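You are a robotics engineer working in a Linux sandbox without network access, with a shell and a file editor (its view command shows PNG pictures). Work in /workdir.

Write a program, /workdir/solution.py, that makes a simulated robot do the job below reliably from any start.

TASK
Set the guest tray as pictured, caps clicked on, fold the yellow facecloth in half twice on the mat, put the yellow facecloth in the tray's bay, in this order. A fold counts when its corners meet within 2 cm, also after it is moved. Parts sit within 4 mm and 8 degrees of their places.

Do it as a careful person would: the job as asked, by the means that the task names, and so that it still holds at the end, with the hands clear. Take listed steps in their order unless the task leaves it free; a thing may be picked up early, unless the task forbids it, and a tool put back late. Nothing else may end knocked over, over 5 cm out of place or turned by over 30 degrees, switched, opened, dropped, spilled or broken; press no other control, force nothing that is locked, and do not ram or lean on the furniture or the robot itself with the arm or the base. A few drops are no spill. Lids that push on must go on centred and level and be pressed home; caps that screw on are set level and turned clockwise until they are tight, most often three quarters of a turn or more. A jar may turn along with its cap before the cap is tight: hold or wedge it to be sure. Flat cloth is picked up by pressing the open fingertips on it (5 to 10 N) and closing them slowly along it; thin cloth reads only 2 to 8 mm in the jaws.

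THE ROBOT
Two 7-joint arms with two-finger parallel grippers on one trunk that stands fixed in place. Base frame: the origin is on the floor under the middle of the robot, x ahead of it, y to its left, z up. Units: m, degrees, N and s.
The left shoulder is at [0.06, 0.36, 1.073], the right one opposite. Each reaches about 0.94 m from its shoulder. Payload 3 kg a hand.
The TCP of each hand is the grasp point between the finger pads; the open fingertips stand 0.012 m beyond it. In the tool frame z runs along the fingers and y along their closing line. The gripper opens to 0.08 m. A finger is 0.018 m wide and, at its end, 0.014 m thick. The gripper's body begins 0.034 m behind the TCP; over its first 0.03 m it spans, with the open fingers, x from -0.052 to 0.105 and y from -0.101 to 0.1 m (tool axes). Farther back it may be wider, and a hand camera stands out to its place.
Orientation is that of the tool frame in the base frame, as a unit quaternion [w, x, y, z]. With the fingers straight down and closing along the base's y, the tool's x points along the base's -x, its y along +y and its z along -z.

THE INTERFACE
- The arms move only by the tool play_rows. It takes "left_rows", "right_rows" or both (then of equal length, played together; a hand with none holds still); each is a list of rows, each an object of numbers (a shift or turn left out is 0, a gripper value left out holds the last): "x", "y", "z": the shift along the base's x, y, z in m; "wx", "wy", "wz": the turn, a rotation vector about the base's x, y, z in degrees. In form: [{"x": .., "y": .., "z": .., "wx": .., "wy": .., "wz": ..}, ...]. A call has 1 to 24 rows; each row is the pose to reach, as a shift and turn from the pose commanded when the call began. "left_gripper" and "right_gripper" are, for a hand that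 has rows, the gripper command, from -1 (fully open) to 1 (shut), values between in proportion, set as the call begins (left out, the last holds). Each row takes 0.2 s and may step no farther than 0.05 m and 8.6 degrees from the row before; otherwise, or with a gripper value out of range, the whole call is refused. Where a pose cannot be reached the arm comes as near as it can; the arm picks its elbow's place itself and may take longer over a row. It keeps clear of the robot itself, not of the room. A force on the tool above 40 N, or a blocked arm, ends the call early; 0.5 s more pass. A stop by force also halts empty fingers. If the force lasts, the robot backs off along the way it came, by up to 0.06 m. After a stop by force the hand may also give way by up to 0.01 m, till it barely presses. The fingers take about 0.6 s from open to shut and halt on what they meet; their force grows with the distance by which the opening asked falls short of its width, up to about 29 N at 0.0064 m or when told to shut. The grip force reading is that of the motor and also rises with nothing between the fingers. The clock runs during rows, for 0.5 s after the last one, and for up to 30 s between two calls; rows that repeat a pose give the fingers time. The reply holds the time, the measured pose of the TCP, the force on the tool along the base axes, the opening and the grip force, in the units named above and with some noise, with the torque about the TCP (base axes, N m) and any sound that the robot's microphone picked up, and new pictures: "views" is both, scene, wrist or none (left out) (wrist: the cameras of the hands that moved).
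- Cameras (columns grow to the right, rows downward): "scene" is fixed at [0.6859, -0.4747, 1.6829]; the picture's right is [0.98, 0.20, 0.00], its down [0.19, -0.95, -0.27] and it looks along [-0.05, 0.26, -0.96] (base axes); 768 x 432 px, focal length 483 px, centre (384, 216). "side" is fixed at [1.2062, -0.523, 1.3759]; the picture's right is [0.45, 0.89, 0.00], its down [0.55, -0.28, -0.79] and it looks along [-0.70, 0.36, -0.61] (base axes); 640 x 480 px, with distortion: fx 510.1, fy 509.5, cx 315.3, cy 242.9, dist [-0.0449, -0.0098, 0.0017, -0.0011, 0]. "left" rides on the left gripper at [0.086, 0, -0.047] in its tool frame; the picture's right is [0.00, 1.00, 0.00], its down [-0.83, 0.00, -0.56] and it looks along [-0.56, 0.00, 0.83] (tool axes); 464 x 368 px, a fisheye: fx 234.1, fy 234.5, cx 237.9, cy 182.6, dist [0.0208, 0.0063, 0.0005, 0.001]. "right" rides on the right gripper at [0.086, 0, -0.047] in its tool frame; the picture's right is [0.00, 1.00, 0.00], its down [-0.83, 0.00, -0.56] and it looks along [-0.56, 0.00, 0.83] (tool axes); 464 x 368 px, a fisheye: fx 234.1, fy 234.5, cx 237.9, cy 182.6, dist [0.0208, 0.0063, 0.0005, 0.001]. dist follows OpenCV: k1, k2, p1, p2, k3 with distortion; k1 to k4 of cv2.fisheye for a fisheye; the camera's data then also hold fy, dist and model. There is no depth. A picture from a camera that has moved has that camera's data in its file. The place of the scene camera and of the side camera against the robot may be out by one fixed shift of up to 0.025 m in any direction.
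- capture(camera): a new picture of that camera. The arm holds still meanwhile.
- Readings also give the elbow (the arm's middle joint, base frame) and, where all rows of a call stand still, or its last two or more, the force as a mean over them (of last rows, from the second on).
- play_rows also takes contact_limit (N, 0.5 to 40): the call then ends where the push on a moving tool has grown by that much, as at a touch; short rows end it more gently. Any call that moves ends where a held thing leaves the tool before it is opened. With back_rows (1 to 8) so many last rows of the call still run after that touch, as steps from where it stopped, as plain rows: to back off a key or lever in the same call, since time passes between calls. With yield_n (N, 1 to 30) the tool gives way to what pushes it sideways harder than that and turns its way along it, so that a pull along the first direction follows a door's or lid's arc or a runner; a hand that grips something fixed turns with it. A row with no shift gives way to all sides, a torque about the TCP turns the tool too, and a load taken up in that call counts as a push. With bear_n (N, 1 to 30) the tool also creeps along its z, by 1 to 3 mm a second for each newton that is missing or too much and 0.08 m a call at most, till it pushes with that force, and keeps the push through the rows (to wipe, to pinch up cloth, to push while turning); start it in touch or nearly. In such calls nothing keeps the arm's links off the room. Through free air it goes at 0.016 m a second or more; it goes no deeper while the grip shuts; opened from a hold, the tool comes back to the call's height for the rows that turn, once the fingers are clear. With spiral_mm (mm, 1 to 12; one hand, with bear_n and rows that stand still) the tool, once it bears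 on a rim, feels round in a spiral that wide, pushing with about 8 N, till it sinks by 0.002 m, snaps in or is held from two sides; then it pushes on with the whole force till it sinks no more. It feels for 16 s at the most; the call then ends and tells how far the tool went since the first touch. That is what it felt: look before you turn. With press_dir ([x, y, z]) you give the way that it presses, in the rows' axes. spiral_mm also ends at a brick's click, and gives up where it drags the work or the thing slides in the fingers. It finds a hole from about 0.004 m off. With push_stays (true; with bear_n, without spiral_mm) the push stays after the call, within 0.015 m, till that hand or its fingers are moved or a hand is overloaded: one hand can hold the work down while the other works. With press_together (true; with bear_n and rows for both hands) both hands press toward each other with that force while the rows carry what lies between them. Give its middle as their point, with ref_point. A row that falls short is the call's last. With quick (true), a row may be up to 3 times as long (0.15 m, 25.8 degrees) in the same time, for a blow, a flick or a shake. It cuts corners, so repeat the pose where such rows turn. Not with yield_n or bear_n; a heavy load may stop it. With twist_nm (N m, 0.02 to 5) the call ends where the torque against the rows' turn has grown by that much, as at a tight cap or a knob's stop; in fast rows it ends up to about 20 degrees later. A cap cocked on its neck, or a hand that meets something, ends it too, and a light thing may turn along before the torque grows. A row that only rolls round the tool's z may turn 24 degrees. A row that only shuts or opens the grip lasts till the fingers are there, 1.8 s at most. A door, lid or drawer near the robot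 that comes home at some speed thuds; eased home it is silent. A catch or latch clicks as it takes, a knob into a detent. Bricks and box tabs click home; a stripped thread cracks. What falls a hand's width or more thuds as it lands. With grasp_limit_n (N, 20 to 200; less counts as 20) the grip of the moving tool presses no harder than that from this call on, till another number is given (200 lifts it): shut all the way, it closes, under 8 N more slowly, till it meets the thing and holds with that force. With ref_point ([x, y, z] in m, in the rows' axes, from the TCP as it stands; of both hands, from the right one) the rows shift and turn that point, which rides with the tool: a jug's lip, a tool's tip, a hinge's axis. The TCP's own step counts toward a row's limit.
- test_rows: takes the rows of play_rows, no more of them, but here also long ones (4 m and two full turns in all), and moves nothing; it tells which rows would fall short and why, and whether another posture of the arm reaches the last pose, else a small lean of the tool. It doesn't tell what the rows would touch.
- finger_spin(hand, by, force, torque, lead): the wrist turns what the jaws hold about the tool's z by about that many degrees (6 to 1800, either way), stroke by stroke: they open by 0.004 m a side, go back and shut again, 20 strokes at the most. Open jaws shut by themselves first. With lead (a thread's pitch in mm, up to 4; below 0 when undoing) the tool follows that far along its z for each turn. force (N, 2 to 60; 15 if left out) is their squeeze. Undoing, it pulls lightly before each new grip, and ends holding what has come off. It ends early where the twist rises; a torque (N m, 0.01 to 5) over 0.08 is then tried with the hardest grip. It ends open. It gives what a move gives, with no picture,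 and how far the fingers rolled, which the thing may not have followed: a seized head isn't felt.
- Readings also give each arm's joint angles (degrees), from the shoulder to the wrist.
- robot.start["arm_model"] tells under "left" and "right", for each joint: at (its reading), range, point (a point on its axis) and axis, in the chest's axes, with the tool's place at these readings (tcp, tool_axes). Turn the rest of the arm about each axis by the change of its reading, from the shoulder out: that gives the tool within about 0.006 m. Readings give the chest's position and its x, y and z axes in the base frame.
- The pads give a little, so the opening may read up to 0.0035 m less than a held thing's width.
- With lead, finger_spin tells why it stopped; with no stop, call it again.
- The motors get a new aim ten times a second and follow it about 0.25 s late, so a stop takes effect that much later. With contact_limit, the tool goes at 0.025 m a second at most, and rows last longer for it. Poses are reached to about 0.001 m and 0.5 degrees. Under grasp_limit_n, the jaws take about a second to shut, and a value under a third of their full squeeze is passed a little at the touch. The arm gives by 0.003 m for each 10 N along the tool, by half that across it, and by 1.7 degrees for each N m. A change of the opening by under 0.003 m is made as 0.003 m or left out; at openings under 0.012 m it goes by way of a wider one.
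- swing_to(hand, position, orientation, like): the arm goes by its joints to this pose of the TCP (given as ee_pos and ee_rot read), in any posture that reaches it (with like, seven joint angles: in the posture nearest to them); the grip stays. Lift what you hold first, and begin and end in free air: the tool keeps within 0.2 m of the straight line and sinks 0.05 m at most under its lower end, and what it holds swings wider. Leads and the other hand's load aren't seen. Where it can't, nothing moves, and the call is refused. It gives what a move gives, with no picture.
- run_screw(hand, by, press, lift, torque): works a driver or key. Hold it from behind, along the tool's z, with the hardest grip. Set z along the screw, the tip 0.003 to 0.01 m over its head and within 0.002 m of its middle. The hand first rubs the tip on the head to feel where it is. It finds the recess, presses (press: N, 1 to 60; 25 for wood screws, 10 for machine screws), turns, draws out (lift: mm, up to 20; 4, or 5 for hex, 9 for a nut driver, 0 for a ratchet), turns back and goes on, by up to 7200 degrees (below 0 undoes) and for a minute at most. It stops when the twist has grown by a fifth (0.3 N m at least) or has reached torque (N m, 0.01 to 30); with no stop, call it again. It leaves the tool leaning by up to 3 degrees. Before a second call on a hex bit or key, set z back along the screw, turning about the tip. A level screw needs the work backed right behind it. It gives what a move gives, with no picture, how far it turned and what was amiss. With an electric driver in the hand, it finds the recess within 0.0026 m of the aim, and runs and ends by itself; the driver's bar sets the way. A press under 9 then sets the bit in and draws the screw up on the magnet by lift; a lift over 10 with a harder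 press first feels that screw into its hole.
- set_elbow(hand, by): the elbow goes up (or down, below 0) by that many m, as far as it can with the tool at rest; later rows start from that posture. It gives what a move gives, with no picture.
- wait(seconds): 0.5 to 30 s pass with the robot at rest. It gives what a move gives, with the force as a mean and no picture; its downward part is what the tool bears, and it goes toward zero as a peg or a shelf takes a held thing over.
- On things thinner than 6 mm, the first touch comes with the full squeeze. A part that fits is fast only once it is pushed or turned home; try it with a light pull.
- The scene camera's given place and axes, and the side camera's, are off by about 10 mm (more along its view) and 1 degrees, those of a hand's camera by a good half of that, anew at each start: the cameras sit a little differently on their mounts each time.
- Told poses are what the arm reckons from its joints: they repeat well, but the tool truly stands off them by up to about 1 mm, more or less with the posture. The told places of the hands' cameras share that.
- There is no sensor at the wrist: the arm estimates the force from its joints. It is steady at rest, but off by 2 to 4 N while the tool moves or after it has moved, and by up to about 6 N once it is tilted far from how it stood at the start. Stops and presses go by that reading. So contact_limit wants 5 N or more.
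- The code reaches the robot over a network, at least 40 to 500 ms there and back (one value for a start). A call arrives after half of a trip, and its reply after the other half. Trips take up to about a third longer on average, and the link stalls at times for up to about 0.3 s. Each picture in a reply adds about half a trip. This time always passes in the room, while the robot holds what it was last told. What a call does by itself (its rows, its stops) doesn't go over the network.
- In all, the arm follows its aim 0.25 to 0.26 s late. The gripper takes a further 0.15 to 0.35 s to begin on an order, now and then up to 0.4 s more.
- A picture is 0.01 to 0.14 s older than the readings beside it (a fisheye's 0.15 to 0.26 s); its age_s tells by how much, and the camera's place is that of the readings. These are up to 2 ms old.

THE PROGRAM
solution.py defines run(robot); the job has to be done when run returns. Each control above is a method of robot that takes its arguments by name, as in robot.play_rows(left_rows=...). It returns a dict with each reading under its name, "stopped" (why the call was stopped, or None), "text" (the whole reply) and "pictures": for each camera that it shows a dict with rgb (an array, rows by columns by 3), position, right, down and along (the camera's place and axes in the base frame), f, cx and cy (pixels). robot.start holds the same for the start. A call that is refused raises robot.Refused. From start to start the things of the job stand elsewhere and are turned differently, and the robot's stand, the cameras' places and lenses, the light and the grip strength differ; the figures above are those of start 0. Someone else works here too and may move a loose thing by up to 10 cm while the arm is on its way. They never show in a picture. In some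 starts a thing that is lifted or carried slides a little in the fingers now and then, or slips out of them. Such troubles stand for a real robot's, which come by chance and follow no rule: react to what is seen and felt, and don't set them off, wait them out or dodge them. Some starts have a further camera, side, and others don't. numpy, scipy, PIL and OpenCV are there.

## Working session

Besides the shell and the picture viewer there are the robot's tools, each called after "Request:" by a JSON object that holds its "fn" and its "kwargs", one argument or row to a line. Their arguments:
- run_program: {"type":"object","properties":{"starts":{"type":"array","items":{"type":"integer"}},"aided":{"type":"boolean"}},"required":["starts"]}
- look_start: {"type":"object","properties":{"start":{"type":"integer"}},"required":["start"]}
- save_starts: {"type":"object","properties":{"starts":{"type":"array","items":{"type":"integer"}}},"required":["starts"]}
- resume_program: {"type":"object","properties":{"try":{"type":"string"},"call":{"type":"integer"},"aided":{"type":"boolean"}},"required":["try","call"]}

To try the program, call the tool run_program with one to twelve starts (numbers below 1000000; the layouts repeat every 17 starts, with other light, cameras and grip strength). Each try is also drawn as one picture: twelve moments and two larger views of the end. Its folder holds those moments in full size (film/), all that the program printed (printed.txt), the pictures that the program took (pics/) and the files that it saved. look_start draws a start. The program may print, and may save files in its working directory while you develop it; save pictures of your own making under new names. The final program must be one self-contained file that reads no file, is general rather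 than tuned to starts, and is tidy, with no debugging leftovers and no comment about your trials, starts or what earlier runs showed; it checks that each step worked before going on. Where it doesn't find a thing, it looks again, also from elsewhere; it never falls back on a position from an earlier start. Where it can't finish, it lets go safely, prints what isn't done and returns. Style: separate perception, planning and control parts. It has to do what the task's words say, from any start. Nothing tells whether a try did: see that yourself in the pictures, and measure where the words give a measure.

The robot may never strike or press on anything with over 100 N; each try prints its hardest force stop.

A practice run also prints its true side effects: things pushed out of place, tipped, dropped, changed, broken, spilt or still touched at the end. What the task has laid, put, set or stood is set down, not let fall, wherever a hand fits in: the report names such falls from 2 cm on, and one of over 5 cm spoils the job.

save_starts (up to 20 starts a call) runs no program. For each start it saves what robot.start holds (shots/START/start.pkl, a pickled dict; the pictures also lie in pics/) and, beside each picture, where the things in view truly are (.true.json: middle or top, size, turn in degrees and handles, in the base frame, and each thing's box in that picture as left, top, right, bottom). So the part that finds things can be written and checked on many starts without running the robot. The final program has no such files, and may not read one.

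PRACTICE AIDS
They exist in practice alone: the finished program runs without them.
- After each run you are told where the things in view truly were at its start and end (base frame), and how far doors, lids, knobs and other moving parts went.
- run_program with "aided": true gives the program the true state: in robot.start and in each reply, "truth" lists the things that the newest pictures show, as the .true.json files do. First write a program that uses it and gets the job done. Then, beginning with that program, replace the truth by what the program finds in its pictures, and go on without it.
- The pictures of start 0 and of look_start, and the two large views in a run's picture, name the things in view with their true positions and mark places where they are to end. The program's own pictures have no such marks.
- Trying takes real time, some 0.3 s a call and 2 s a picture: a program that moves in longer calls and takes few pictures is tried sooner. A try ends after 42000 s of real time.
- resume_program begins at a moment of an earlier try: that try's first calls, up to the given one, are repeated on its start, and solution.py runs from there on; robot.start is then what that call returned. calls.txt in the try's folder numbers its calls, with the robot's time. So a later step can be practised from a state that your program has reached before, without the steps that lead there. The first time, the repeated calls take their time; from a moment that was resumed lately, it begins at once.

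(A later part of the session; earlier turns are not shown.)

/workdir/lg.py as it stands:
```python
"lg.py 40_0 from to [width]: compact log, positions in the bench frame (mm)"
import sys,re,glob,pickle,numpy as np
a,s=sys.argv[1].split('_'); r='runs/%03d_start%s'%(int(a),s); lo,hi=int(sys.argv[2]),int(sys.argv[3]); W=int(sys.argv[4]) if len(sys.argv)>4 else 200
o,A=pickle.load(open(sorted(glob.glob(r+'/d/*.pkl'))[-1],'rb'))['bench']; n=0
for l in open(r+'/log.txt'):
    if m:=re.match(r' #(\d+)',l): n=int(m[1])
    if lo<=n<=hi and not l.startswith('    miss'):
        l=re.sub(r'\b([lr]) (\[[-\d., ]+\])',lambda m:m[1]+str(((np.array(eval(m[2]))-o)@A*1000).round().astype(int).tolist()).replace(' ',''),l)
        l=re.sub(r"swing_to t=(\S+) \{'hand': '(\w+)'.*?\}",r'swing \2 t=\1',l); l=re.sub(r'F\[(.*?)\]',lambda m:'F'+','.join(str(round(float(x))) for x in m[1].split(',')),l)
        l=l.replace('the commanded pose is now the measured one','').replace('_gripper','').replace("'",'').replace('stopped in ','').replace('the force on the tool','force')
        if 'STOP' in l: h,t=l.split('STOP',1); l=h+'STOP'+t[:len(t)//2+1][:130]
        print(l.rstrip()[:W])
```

```bash
cd /workdir && for r in runs/045_start{102,104,108,111,113}; do echo $r $(stat -c %y $r/solution.py | cut -c12-19) $(ls -t --full-time $r/d | sed -n '2p;$p' | awk '{print substr($7,1,8)}') $(stat -c %y $r/film.png | cut -c12-19); done; nproc; uptime; python lg.py 45_109 1 1300 190 | grep -B4 -A1 "force passed" | grep -v "^>" | sed 's/stops so far.*//; s/STOP.*limit/STOP/' | cut -c1-170 | head -40
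```

```text
runs/045_start102 06:08:48 09:32:50 06:08:49 00:00:00
runs/045_start104 06:09:22 08:03:17 06:09:24 00:00:00
runs/045_start108 06:08:52 06:35:16 06:08:55 00:00:00
runs/045_start111 06:09:21 06:36:38 06:09:24 00:00:00
runs/045_start113 06:09:24 06:57:35 06:09:27 00:00:00
2
 09:36:27 up 1 day,  2:12,  0 users,  load average: 0.20, 0.08, 0.03
 #356 n=3 t=766.1  l[67,33,43] F-2,0,1 w44.0 g0 r[-22,-169,45] F0,1,1 w44.0 g0
 #357 n=12 t=769.2 {bear_n: 8} l[68,33,20] F0,0,3 w43.8 g0 r[-22,-169,25] F0,2,0 w44.0 g0
 #358 n=4 t=770.7 {bear_n: 8} l[68,33,19] F-1,1,6 w44.0 g0 r[-21,-169,18] F-2,1,11 w44.2 g2
 #359 n=4 t=772.1 {bear_n: 8} l[68,33,18] F-1,1,8 w44.2 g1 r[-21,-169,18] F-2,2,8 w44.2 g1
 #360 n=8 t=774.2 {left: 1.0, right: 1.0, bear_n: 8, grasp_limit_n: 29} l[67,34,20] F0,1,3 w4.2 g38 r[-22,-168,22] F2,2,3 w3.8 g42 STOP at 71 N (th
 #361 n=1 t=775.6  l[65,31,19] F-2,-2,6 w4.5 g28 r[-23,-168,18] F-1,1,8 w4.2 g28  
--
 #437 n=4 t=946.5 {bear_n: 8} l[-157,127,22] F0,1,3 w43.5 g0 r[-17,-59,15] F-1,1,8 w43.8 g0  
 #438 n=4 t=948.0 {bear_n: 8} l[-156,127,21] F-1,2,6 w43.5 g1 r[-17,-59,15] F-1,1,8 w43.8 g0  
 #439 n=4 t=949.5 {bear_n: 8} l[-156,127,20] F-1,2,8 w43.5 g0 r[-17,-59,15] F-1,1,8 w43.8 g0  
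 #440 n=1 t=950.4  r[-17,-59,15] F1,1,2 w44.2 g0  
 #441 n=8 t=952.4 {left: 1.0, right: 1.0, bear_n: 8, grasp_limit_n: 29} l[-155,127,22] F-3,1,8 w4.6 g21 r[-17,-60,15] F0,1,-1 w3.0 g45 STOP at 82 N
 #442 n=1 t=953.8  l[-155,127,22] F0,2,8 w4.5 g28 r[-17,-59,15] F0,2,-1 w3.2 g28  
--
 #748 n=12 t=1607.1 {bear_n: 8} l[-107,91,21] F0,3,0 w44.0 g0 r[-11,-111,21] F1,1,7 w44.2 g1  
 #749 n=4 t=1608.6 {bear_n: 8} l[-106,91,15] F0,3,5 w43.8 g0 r[-11,-111,21] F0,0,8 w44.2 g0  
 #750 n=4 t=1610.1 {bear_n: 8} l[-106,91,15] F0,3,8 w43.8 g0 r[-11,-111,21] F0,0,10 w44.2 g1  
 #751 n=1 t=1610.9  l[-106,91,15] F1,1,2 w44.0 g0  
 #752 n=8 t=1612.5 {left: 1.0, right: 1.0, bear_n: 8, grasp_limit_n: 29} l[-107,91,16] F0,0,1 w9.1 g2 r[-11,-111,22] F4,4,5 w14.2 g14 STOP at 40 N (
 #753 n=1 t=1614.0  l[-107,91,15] F0,1,2 w5.4 g28 r[-11,-111,23] F3,3,6 w12.6 g25  
--
 #818 n=4 t=1753.5 {bear_n: 8} l[38,1,21] F0,2,8 w44.3 g0 r[-110,-139,19] F0,2,1 w44.0 g0  
 #819 n=4 t=1754.9 {bear_n: 8} l[38,1,21] F0,2,8 w44.5 g1 r[-111,-138,17] F0,3,6 w43.8 g0  
 #820 n=4 t=1756.4 {bear_n: 8} l[38,1,21] F0,3,7 w44.5 g1 r[-110,-138,17] F-2,1,8 w43.8 g0  
 #821 n=1 t=1757.2  r[-111,-138,16] F2,-1,8 w43.5 g0  
 #822 n=8 t=1759.1 {left: 1.0, right: 1.0, bear_n: 8, grasp_limit_n: 29} l[36,2,21] F-2,2,5 w5.8 g1 r[-112,-138,16] F0,1,2 w5.0 g13 STOP at 77 N (t
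 #823 n=1 t=1760.5  l[37,1,21] F-2,2,5 w0.0 g12 r[-112,-138,17] F1,1,1 w4.6 g27  
--
 #1019 n=4 t=2193.5 {bear_n: 8} l[0,40,18] F-1,6,8 w44.6 g2 r[-89,-152,22] F0,1,2 w44.0 g0  
 #1020 n=4 t=2194.9 {bear_n: 8} l[0,40,18] F0,5,7 w44.5 g1 r[-90,-153,17] F-2,-1,4 w44.0 g0  
 #1021 n=4 t=2196.4 {bear_n: 8} l[0,40,18] F-1,5,8 w44.5 g1 r[-90,-153,17] F-2,-1,8 w44.0 g0  
 #1022 n=1 t=2197.3  r[-90,-153,17] F-1,1,1 w44.0 g0  
 #1023 n=8 t=2199.1 {left: 1.0, right: 1.0, bear_n: 8, grasp_limit_n: 29} l[-2,40,19] F-1,3,3 w8.2 g15 r[-90,-153,17] F0,0,2 w8.5 g1 STOP at 40 N (
 #1024 n=1 t=2200.7  l[-1,40,19] F0,2,2 w5.4 g26 r[-90,-153,17] F0,0,1 w4.3 g28  
```

```bash
cd /workdir && ls && wc -l src/* && cat src/i_cloth.py
```

```text
__pycache__
a10.py
a11.py
a12.py
a13.py
a14.py
a15.py
a16.py
a17.py
a18.py
a19.py
a20.py
a21.py
a22.py
a23.py
a24.py
a25.py
a26.py
a27.py
a28.py
a29.py
a30.py
a31.py
a32.py
a33.py
a34.py
a35.py
a36.py
a37.py
an1.py
an2.py
an3.py
an4.py
an5.py
an6.py
an7.py
an8.py
an9.py
ba.py
build.py
cal.py
cam.py
ce.py
clo.py
cs.py
dev.py
e1.py
e2.py
e3.py
ed.py
elb.py
exp
f2.py
f3.py
fm.py
lg.py
lg.sh
lib.py
looks.py
lp.py
mont.py
ob.py
off.py
oldlib.py
pairs.py
pic.py
pics
py
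res.sh
rg.py
runs
sh.py
shots
smoke.py
smoke2.py
smoke3.py
smoke4.py
smoke5.py
smoke6.py
smoke7.py
snaps.py
solution.py
src
st.py
start0
tr.py
ts.py
tum.py
v
xlib.py
   151 src/a_base.py
   109 src/a_kit.py
   185 src/b_view.py
   441 src/c_find.py
   179 src/d_cloth.py
   397 src/e_plan.py
   266 src/e_plan2.py
   160 src/f_rig.py
   196 src/g_worker.py
   258 src/h_tray.py
   236 src/i_cloth.py
    32 src/j_run.py
  2610 total


# ======================================================================================
# The job: spreading and folding the cloth
# ======================================================================================

EMPTY_WIDTH, CLOTH_GRIP = 0.0015, 29
PINCH_DRAG = np.array([[0.011, -0.003], [0.011, 0.002]])
SLIDE_PRESS, SLIDES = 6, 2
ROUNDS, LENIENCE, OVERHANG = 16, 0.0001, 0.006


class Folder:
    """Opens the heap of cloth out on the mat, folds it twice and lays it in the bay."""

    def __init__(self, worker):
        self.worker, self.rig, self.scene = worker, worker.rig, worker.scene
        self.planner = ClothPlanner(self.scene, {side: Arm(self.rig.shoulder(side), side) for side in HANDED}, left_rest(self.rig))
        self.lenience, self.corners = 0.0, []

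    def follow(self, stations, **options):
        """Take the hands through the stations. Returns why they stopped, or None."""
        return self.rig.move_both(self.planner.routes(stations), **options)

    def can(self, poses, stations):
        """Whether the hands can get to a pinch and go on through these stations."""
        stations = self.planner.approach(poses) + stations
        return self.planner.is_clear(stations) and self.rig.can(self.planner.routes(stations))

    def look(self, spot=LAY_TO[:2] + [0.09, 0], height=0.35, yaw=None, z=0.009):
        """The whole cloth, from straight above that spot or else from higher up."""
        for spot, height, yaw in ((spot, height, yaw), (spot, 0.42, None), ((0.15, -0.03), 0.42, 10), ((-0.05, -0.1), 0.42, 130)):
            yaw = self.worker.arm.outward(np.array(spot)) + 50 if yaw is None else yaw
            view = self.worker.look_overhead(spot, height, yaw)
            if self.scene.see_cloth(view) and (sight := ClothSight(view, z)).is_whole():
                return sight
        raise Trouble("the cloth was not found")

    def pinch(self, poses, nip, above=0.004):
        """Come down to just above the poses, press the open fingertips on the cloth and shut them.

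        Returns False if the way was blocked.
        """
        over = self.planner.routes(self.planner.approach(poses)[:-1])
        if self.worker.go(over["right"][0], nip.opening):
            return False
        if len(poses) == 2:
            self.rig.straighten("right")
        if ((len(poses) == 2 and self.rig.move("left", over["left"][-1], opening=nip.opening))
                or self.rig.move_both({side: [at_height(poses[side], 0.085)] for side in poses})
                or self.rig.move_both({side: [raised(poses[side], above)] for side in poses}, step=0.015)):
            return False
        self.press_and_shut(poses, above + nip.layers * 0.004, nip)
        return True

    def press_and_shut(self, sides, depth, nip):
        """Fingertips that have come down beside the cloth are eased off the bare mat first: they would judder on it."""
        self.rig.bear(sides, depth, nip.press)
        lifts = {side: MAT_TOP + 0.0025 - hand_corners(self.rig.pose(side), nip.opening)[0, :, 2].min() for side in sides}
        if bare := [side for side in sides if lifts[side] > 0.001 and not nip.sweep]:
            self.rig.move_both({side: [raised(self.rig.pose(side), lifts[side])] for side in bare})
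        if nip.sweep:
            start = self.worker.pose
            end = start + pose(nip.sweep * direction(start[3] + 90 * np.sign(start[5])), 0, 0)
            self.rig.play({HAND: line(start, end, 4)}, {HAND: 0.0}, bear_n=nip.press, grasp_limit_n=CLOTH_GRIP)
        self.rig.stay(sides, 4 if nip.sweep else 8, 0.0, bear_n=nip.press, grasp_limit_n=CLOTH_GRIP)
        self.rig.stay(sides, 1)
        NOTE("pinched", *[(side, self.rig.width(side), round(float(self.rig.pose(side)[2]), 4)) for side in sides])

    def pinch_again(self, poses, toward):
        """Let the hands that caught nothing pinch once more: wider, harder and a little nearer to a spot."""
        empty = [side for side in poses if not self.holds([side])]
        inward = {side: poses[side] + pose(0.007 * direction(heading(toward - poses[side][:2])), 0, 0) for side in empty}
        if not self.rig.move_both({side: [at_height(poses[side], 0.04), at_height(inward[side], 0.036)] for side in empty},
                                  {side: BUNCH.opening for side in empty}, hold=2):
            self.press_and_shut(empty, 0.02, BUNCH)

    def holds(self, sides):
        return all(EMPTY_WIDTH < self.rig.width(side) < 0.03 for side in sides)

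    def release(self, sides, way=None):
        """Let go and rise. Drawing the fingers off toward a heading unrolls the pinched hem."""
        self.rig.grip(sides, 0.03 if way is not None else 0.06)
        stations = [{side: self.rig.pose(side) for side in sides}]
        if way is not None:
            stations = [{side: now + pose(0.035 * direction(way), 0.008, 0) for side, now in stations[0].items()}]
        self.follow(stations + [{side: raised(now, 0.05) for side, now in stations[0].items()}], step=0.02)
        if len(sides) == 2:
            self.follow([{side: at_height(now, OVER_BOARD) for side, now in stations[0].items()}])
            rest_left_arm(self.rig)

    def spread(self):
        """Hang the cloth up and lay it down again until it lies flat. Returns how it is seen then."""
        released = None
        for attempt in range(30):
            NOTE("look", attempt)
            sight = self.look()
            CLOTH("sight", sight)
            if sight.is_flat(np.clip(0.0015 * (attempt - 7), 0, 0.015)) and box_distance(*sight.corners.T, MAT_HALF).max() < 0.015:
                if (plan := self.planner.folding(sight, FIRST_FOLD)) and self.can(*plan):
                    return sight
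                NOTE("flat but no fold", plan is None)
            released = self.open_out(sight, self.planner.opening_grips(sight, min(0.03 * attempt, 0.4), released))
        raise Trouble("the cloth would not lie flat")

    def open_out(self, sight, grips):
        """Take the first grip that the arms can manage, hang the cloth from it and lay it down across the mat.

        Returns the spots where two hands let go of it, or None.
        """
        poses = next((poses for poses in grips[:25] if self.can(poses, self.planner.hanging(poses))), None)
        if poses is None:
            return self.fetch(sight)
        NOTE("grip", *[(side, p.round(3).tolist()) for side, p in poses.items()])
        NOTE("rank", [g is poses for g in grips].index(True))
        if self.pinch(poses, ONE_LAYER, 0.027) and not self.holds(poses):
            self.pinch_again(poses, sight.outline.mean(0))
        if not self.holds(poses):
            self.release(poses)
            return None
        self.follow(self.planner.hanging(poses))
        span = self.stretch() if len(poses) == 2 else None
        CLOTH("hang")
        self.follow(self.planner.laying(span), step=0.03)
        released = {side: self.rig.pose(side)[:2] for side in poses}
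        self.release(poses, 180 if span else heading(np.subtract(LAY_TO_ONE, LAY_FROM_ONE)))
        return released if span else None

    def fetch(self, sight):
        """Take the cloth by its middle and put it on the middle of the mat."""
        plan = self.planner.fetching(self.look(sight.middle, 0.3))
        if plan is None:
            raise Trouble("the cloth is out of reach")
        poses, stations = plan
        if self.pinch(poses, BUNCH, 0.025) and self.holds(poses):
            self.follow(stations, step=0.03)
        self.release(poses)

    def stretch(self):
        """Draw the hands apart until the cloth between them is taut. Returns the span at which it just sags."""
        def span():
            return length((self.rig.pose("left") - self.rig.pose("right"))[:2])

        self.follow(self.planner.stretching(span() + 0.004), step=0.004)
        self.follow(self.planner.stretching(EDGE_SPAN), step=0.005, contact_limit=6)
        NOTE("span", span(), self.rig.width("left"), self.rig.width("right"))
        return span() - 0.005

    def fold(self, sight, fold, unders, anchors=None):
        """Carry the flap over onto the corners that stay under it, and square it up. Returns how the cloth is seen then, or None."""
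        plan = self.planner.folding(sight, fold, anchors)
        if plan is None or not self.can(*plan):
            NOTE("no fold plan", plan is None)
            return None
        poses, arc = plan
        CLOTH("before")
        carried = self.pinch(poses, fold.nip) and self.holds(poses) and not self.follow(arc, step=0.02, hold=1)
        self.release(poses, fold.way if carried else None)
        return self.square_up(fold.stack, fold.way, sight.edges(fold.way)[1].mean(0), unders)

    def fold_twice(self, sight):
        """Fold the flat cloth, then lay the one pile of corners on the other. Returns how the cloth is seen then, or None.

        The top corner must not overhang those under it: towing adds to that, and it would not show in the bay.
        """
        if sight := self.fold(sight, FIRST_FOLD, (sight.edges(FIRST_FOLD.way)[1] + PINCH_DRAG)[:, None]):
            staying, going = (corner.stacked for corner in self.corners)
            sight = self.fold(sight, SECOND_FOLD, [staying], (going.mean(0), staying.mean(0)))
        return sight if sight and self.corners[0].overhang < OVERHANG else None

    def inspect(self, stack, way, edge, unders):
        """Find the corners of the stack. Returns how it is seen, or None if the cloth is not folded so."""
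        z = (stack.ground + 2 * stack.surface) / 3
        edge = edge + 0.035 * np.mean([direction(way + turn) for turn in stack.aims], axis=0)
        NOTE("inspect", stack.layers)
        behind = self.look(edge - 0.12 * direction(way), 0.27, way + 180, z) if unders is None else None
        sight = self.look(edge + 0.012 * direction(way), 0.27, way + 180, z)
        if not sight.is_folded(stack, way):
            return None
        self.corners = []
        for k, turn in enumerate(stack.aims):
            spot = sight.edges(way)[1][int(turn < 0)] + 0.028 * direction(way + turn / 2)
            self.worker.go(self.planner.close_look(spot, way + 180), FULL_OPENING)
            self.corners.append(corner := sight.corner(way, turn, self.worker.look()))
            corner.under = behind.bottom(corner) if behind else unders[k]
        return sight

    def square_up(self, stack, way, edge, unders=None):
        """Slide the top layer until the corners meet. The open edge lies about there, facing toward a heading.

        The corners that lie under the flap may be known. Returns how the cloth is seen then, or None if sliding does not help.
        """
        for slides_left in range(SLIDES, -1, -1):
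            sight = self.inspect(stack, way, edge, unders)
            CLOTH("stack", sight, self, stack, way)
            slides = list(stack.slides(self.corners)) if sight and slides_left else []
            if not slides:
                break
            for spot, shift in slides:
                self.slide(spot, shift, stack.surface)
        return sight if sight and max(corner.gap for corner in self.corners) < stack.fair + self.lenience else None

    def slide(self, xy, shift, surface):
        """Draw the top layer along under the shut fingertips."""
        hand_pose = self.planner.pinch(HAND, [pose(xy, surface + 0.008, yaw) for yaw in range(0, 360, 30)])[1]
        if hand_pose is None or self.worker.go(raised(hand_pose, 0.05), 0.0):
            return
        self.rig.move(HAND, raised(hand_pose, 0.002), step=0.012)
        self.rig.bear([HAND], 0.002, SLIDE_PRESS)
        NOTE("slide", shift, self.worker.pose[2] - surface, self.rig.force(HAND))
        self.rig.move(HAND, self.worker.pose + pose(shift, 0, 0), step=0.003, hold=1, bear_n=SLIDE_PRESS)
        self.worker.rise(0.04)

    def stow(self, sight):
        """Lay the folded cloth into the bay. Tells whether it lies there with its corners together."""
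        plan = self.planner.stowing(sight)
        if plan is None or not self.can(*plan):
            NOTE("no stow plan", plan is None)
            return False
        poses, stations = plan
        carried = self.pinch(poses, FOUR_LAYERS) and self.holds(poses) and not self.follow(stations, step=0.015)
        self.release(poses)
        sight = carried and self.square_up(STOWED, self.scene.tray.yaw + 180, self.scene.tray([-0.055, 0.01, 0])[:2])
        if sight:
            outline = self.scene.tray.local(np.column_stack([sight.outline, np.zeros(len(sight.outline))]))
            NOTE("in bay", outline.min(0), outline.max(0))
        return bool(sight) and np.abs(outline[:, :2]).max() < TRAY_HALF_WIDTH + 0.003

    def fold_and_stow(self):
        """Do both folds and stow the cloth, beginning afresh whenever a step has spoilt it."""
        for self.lenience in LENIENCE * np.arange(ROUNDS):
            NOTE("round")
            sight = self.fold_twice(self.spread())
            if sight and self.stow(sight):
                return
        raise Trouble("the cloth is not folded and in the bay")
```

```bash
cd /workdir && cat src/e_plan2.py
```

```text
# ======================================================================================
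# Planning: the cloth
# ======================================================================================

PINCH_OPENING, PINCH_HEIGHT = 0.044, 0.018
OVER_BOARD, TOW_LAG = 0.28, 0.095
TOW_LANE = np.array([[-0.17, 0.02, 0.06], [-0.12, 0.017, 0.085], [-0.052, 0.01, 0.085], [0.008, 0.003, 0.05]])
LEAST_SPAN, EDGE_SPAN = 0.15, 0.24
LEAST_SLIDE, SLIDE_GAIN = 0.007, 1.25
LAY_FROM, LAY_TO = np.array([0.22, -0.025, 0.31]), np.array([-0.085, -0.025, 0.032])
LAY_FROM_ONE, LAY_TO_ONE = (0.24, -0.15), (-0.11, 0.08)


@dataclass(frozen=True)
class Nip:
    """A pinch at the edge of so many layers, so far in.

    The hand tilts for its outer finger to reach under them all, and sweeps inward as it shuts
    so that its inner finger does not draw the top layer out of line.
    """
    layers: int
    opening: float
    inset: float
    press: float
    tilt: float = 0.0
    sweep: float = 0.0

    @property
    def surface(self):
        return MAT_TOP + self.layers * CLOTH_THICKNESS


@dataclass(frozen=True)
class Stack:
    """The folded cloth on a ground of that height. Its corners meet on the sides at some turns from its open edge.

    For each turn, the aim tells how far beyond the bottom corner the top one is best laid, since the inner layers stand out.
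    Corners that are seen up to the fair gap apart will do.
    """
    layers: int
    ground: float
    aims: dict
    fair: float

    @property
    def surface(self):
        return self.ground + self.layers * CLOTH_THICKNESS

    def slides(self, corners):
        """The spots and shifts of the slides that bring the top corners to their aims. Sliding four layers back would ruck them."""
        for aim, corner in zip(self.aims.values(), corners):
            short = (corner.under[0] - corner.top) @ corner.axes[0] + aim
            if LEAST_SLIDE < (abs(short) if self.layers == 2 else short) < 0.08 / self.layers:
                yield corner.top - [0.03 + np.clip(-short, 0, 0.025), 0.035] @ corner.axes, SLIDE_GAIN * short * corner.axes[0]


@dataclass(frozen=True)
class Fold:
    """A fold in half: the flap travels toward a heading. Each hand is given with the share of the edge that it pinches and its lead.

    It stops short of the other edge by that lead, since the pinched hem unrolls when it is let go.
    The skew lays the flap to the left: the next fold pushes its inner layer out the other way.
    """
    way: float
    hands: tuple
    nip: Nip
    skew: float
    stack: Stack


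ONE_LAYER = Nip(1, 0.044, 0.016, 8)
BUNCH = Nip(2, 0.06, 0.0, 10)
TWO_LAYERS = Nip(2, 0.054, 0.016, 12, 9, 0.024)
FOUR_LAYERS = Nip(4, 0.076, 0.027, 12, 10, 0.016)
HALVED = Stack(2, MAT_TOP, {90: -0.003, -90: 0.006}, 0.021)
QUARTERED = Stack(4, MAT_TOP, {-90: -0.002}, 0.0183)
STOWED = Stack(4, TRAY_FLOOR, {-90: -0.005}, 0.0185)
FIRST_FOLD = Fold(180, (("right", 0.085, 0.052), ("left", 0.915, 0.065)), ONE_LAYER, 0.009, HALVED)
SECOND_FOLD = Fold(-90, (("right", 0.58, 0.042),), TWO_LAYERS, 0.0, QUARTERED)


def tilted(hand_pose, way, tilt):
    """The pose, rolled so that the fingers point toward a heading along which the jaws close."""
    return np.array([*hand_pose[:5], tilt * np.sign(wrap(way - hand_pose[3]))])


def side_by_side(middle, z, course, span):
    """Both hands with their cameras outward; course is the heading from the right to the left one."""
    half = span / 2 * direction(course)
    return {"left": pose(middle + half, z, course - 180), "right": pose(middle - half, z, course)}


class ClothPlanner:
    """Chooses where the hands pinch the cloth, and the ways they carry it. A station is a pose for each hand."""

    def __init__(self, scene, arms, left_rest):
        self.scene, self.arms, self.left_rest = scene, arms, left_rest
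        self.chance = np.random.default_rng(0)

    def routes(self, stations):
        """The stations as a route for each hand."""
        return {side: [self.arms[side].eased(station[side]) for station in stations] for side in stations[0]}

    def approach(self, poses):
        """The stations that lead to a pinch: first the right hand stands over its spot, then the left one."""
        over = {side: at_height(hand_pose, OVER_BOARD if len(poses) == 2 else 0.1) for side, hand_pose in poses.items()}
        return [{**over, "left": self.left_rest}] * (len(poses) == 2) + [over, poses]

    def is_clear(self, stations):
        """Whether the hands keep off each other, and off all that stands on the bench, along these stations."""
        points = obstacles(self.scene)
        paths = {side: [step for start, end in zip(route, route[1:]) for step in line(start, end, 4)]
                 for side, route in self.routes(stations).items()}
        for station in (dict(zip(paths, steps)) for steps in zip(*paths.values())):
            for side, hand_pose in station.items():
                others = [self.arms[other].bulk(station[other]) for other in station if other != side]
                if (clearance(self.arms[side], hand_pose, PINCH_OPENING, points) < 0.002
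                        or any(clearance(self.arms[side], hand_pose, PINCH_OPENING, bulk) < 0.012 for bulk in others)):
                    return False
        return True

    def pinch(self, side, choices):
        """The cost and the pose of the easiest of these pinches, leaning if the room or the reach asks for it."""
        planner, points = Planner(self.scene, self.arms[side]), obstacles(self.scene)
        for pitch in (0, -10, 10, -20, 20):
            poses = [hand_pose + [0, 0, 0, 0, pitch, 0] for hand_pose in choices]
            costs = [planner.strain(hand_pose, PINCH_OPENING, points, 0.003) for hand_pose in poses]
            if np.isfinite(min(costs)):
                return (min(costs) + abs(pitch) / 8) / 10, self.arms[side].wound(poses[np.argmin(costs)])
        return np.inf, None

    @staticmethod
    def spot(sight, tip, yaw):
        """The spot nearest to a tip with cloth between the fingers and table under them, and how far off it is."""
        cells = Chart(tip.xy - 0.08, tip.xy + 0.08, 0.002).xy.reshape(-1, 2)
        cells = cells[np.all(cells > np.array([TABLE_END, TABLE_FRONT]) + 0.025, axis=1) & (cells[:, 0] < MAT_HALF[0] + 0.005)]
        cells = cells[sight.covers(cells)]
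        jaws = Frame.level(0, 0, 0, yaw)(rectangle(0.006, 0.015, 0))[:, :2]
        costs = (np.linalg.norm(cells - tip.xy - 0.021 * direction(tip.inward), axis=1)
                 + 0.004 * np.sum(~sight.covers(cells[:, None] + jaws), axis=1))
        return (cells[np.argmin(costs)], costs.min()) if len(cells) else (tip.xy, np.inf)

    def _pair(self, sight, left, right, released):
        """The cost and the poses of pinching these tips with the left and the right hand."""
        course = wrap(heading(left.xy - right.xy), 100)
        (left, left_off), (right, right_off) = (self.spot(sight, tip, course) for tip in (left, right))
        room = min(distance_to_segment(left, self.arms["right"].shoulder[:2], right),
                   distance_to_segment(right, self.arms["left"].shoulder[:2], left))
        if room < 0.13 or length(left - right) < LEAST_SPAN:
            return np.inf, None
        left_cost, left_pose = self.pinch("left", [pose(left, PINCH_HEIGHT, course - 180)])
        right_cost, right_pose = self.pinch("right", [pose(right, PINCH_HEIGHT, course)])
        cost = left_cost + right_cost + 12 * (left_off + right_off) + 5 * max(0.17 - room, 0)
        if not np.isfinite(cost) or abs(right_pose[3] - course) + abs(left_pose[3] - course + 180) > 1:
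            return np.inf, None
        if released and max(length(left - released["left"]), length(right - released["right"])) < 0.07:
            cost += 1.0
        return cost, {"left": left_pose, "right": right_pose}

    def opening_grips(self, sight, doubt, released):
        """Pinches that may open the cloth up, the likeliest first: two corners of one edge if such show.

        The two spots that the hands have just released would only give the same heap again.
        """
        tips = sorted(sight.tips, key=lambda tip: -tip.merit)[:7]
        choices = []
        for tip in tips:
            for other in tips:
                if length(tip.xy - other.xy) > LEAST_SPAN:
                    cost, poses = self._pair(sight, tip, other, released)
                    choices.append((cost - sight.promise(tip, other), poses))
            for yaw in (tip.inward - 90, tip.inward):
                xy, off = self.spot(sight, tip, yaw)
                cost, hand_pose = self.pinch("right", [pose(xy, PINCH_HEIGHT, yaw + turn) for turn in (0, 180)])
                choices.append((cost + 12 * off - tip.merit + 2.2, {"right": hand_pose}))
        choices = [(cost + doubt * self.chance.normal(), poses) for cost, poses in choices if np.isfinite(cost)]
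        return [poses for _, poses in sorted(choices, key=lambda choice: choice[0])]

    @staticmethod
    def hanging(poses):
        """The stations that lift the pinched cloth clear and bring it to where it is laid down from."""
        if len(poses) == 1:
            return [{"right": at_height(poses["right"], 0.2)}, {"right": pose(LAY_FROM_ONE, 0.37, 135)}]
        left, right = poses["left"][:2], poses["right"][:2]
        middle, course = (left + right) / 2, wrap(heading(left - right), 100)
        span = np.clip(0.9 * length(left - right), LEAST_SPAN, EDGE_SPAN - 0.035)
        return [side_by_side(middle + (LAY_FROM[:2] - middle) * k ** 2, LAY_FROM[2] * k ** 0.6, course + (90 - course) * k, span)
                for k in (0.2, 0.4, 0.6, 0.8, 1)]

    @staticmethod
    def stretching(span):
        return [side_by_side(LAY_FROM[:2], LAY_FROM[2], 90, span)]

    @staticmethod
    def laying(span=None):
        """The stations that lay the hanging cloth down, drawing it along a little; from one hand if there is no span."""
        if span is None:
            return [{"right": step} for step in line(pose(LAY_FROM_ONE, 0.37, 135), pose(LAY_TO_ONE, 0.032, 135), 4)]
        return [side_by_side(step[:2], step[2], 90, span) for step in line(LAY_FROM, LAY_TO, 4)]

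    def nipping(self, side, edge, share, nip, turns):
        """The pose for a pinch at that share of an edge, with the hand at one of these turns from the way in, or None."""
        way = heading(edge[1] - edge[0]) + 90
        xy = edge[0] + share * (edge[1] - edge[0]) + nip.inset * direction(way)
        return self.pinch(side, [tilted(pose(xy, nip.surface + FINGERTIP, way + turn), way, nip.tilt) for turn in turns])[1]

    def folding(self, sight, fold, anchors=None):
        """The pinch for a fold and the stations of the arc that carries the flap over, or None if it cannot be made.

        Each hand goes by the corner next to it and the one that this has to meet: the anchors, or else those in the outline.
        """
        edges = sight.edges(fold.way)
        poses, starts, ends = {}, {}, {}
        for side, share, lead in fold.hands:
            poses[side] = self.nipping(side, edges[0], share, fold.nip, [-90 * HANDED[side]] if len(fold.hands) == 2 else [-90, 90])
            if poses[side] is None:
                return None
            corner, goal = anchors or edges[:, round(share)]
            way = heading(goal - corner)
            starts[side] = poses[side] + pose((fold.nip.sweep + 0.008) * direction(way), 0, 0)
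            aside = (starts[side][:2] - corner) @ direction(way + 90) + fold.skew
            xy = Frame.level(*goal, 0, way)([-lead, aside, 0])
            ends[side] = tilted(pose(xy, 2 * fold.nip.surface + 0.014, poses[side][3]), way, -2 * fold.nip.tilt)
        arc = [{side: raised(starts[side] + (ends[side] - starts[side]) * (1 - np.cos(angle)) / 2, 0.085 * np.sin(angle)) for side in poses}
               for angle in np.linspace(0, np.pi, 9)[1:]]
        return poses, arc

    def close_look(self, spot, yaw):
        """The lowest pose from which the right hand can look down on a spot, turned from that yaw only if need be."""
        arm, points = self.arms["right"], obstacles(self.scene)
        for height, turn in product(np.arange(0.14, 0.26, 0.03), sorted(range(-165, 181, 15), key=abs)):
            hand_pose = arm.wound(overhead(spot, height, yaw + turn))
            if (hand_pose is not None and CRAMPED_STRETCH < arm.stretch(hand_pose) < EASY_STRETCH
                    and clearance(arm, hand_pose, FULL_OPENING, points) > 0.012):
                return hand_pose
        return arm.within_reach(overhead(spot, 0.27, yaw))

    def stowing(self, sight):
        """The pinch at the last fold's back and the stations that tow the cloth into the bay, or None.

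        Its open edge trails on the ground all the way: if it hung free, its layers would fan out and get tucked under.
        The hand turns no sooner than the cloth swings in behind it.
        """
        back, _ = sight.edges(SECOND_FOLD.way)
        hand_pose = self.nipping("right", back, 0.5, FOUR_LAYERS, [-90])
        if hand_pose is None:
            return None
        lane = self.scene.tray(TOW_LANE)
        start, corner = (np.array([hand_pose[0], y, lane[0, 2]]) for y in (hand_pose[1], lane[0, 1]))
        bend = [(1 - k) ** 2 * start + 2 * k * (1 - k) * corner + k ** 2 * lane[0] for k in np.linspace(0.15, 0.83, 5)]
        stations, course, last = [], hand_pose[3] - 90, start
        for point, tilt in zip([*bend, *lane], [0] * 7 + [5, 12]):
            course, last = wrap(heading((point - last)[:2] + TOW_LAG * direction(course)), course), point
            stations.append({"right": tilted(pose(point, point[2], course + 90), course, tilt)})
        return {"right": hand_pose}, stations

    def fetching(self, sight):
        """A pinch in the middle of the cloth and the stations that carry it to the middle of the mat, or None."""
        height = PINCH_HEIGHT + self.scene.support(sight.middle) + 2 * CLOTH_THICKNESS
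        hand_pose = self.pinch("right", [pose(sight.middle, height, yaw) for yaw in range(0, 360, 30)])[1]
        if hand_pose is None:
            return None
        stations = [at_height(hand_pose, 0.3), pose((0.06, -0.04), 0.3, hand_pose[3]), pose((-0.03, -0.02), 0.05, hand_pose[3])]
        return {"right": hand_pose}, [{"right": step} for step in stations]
```

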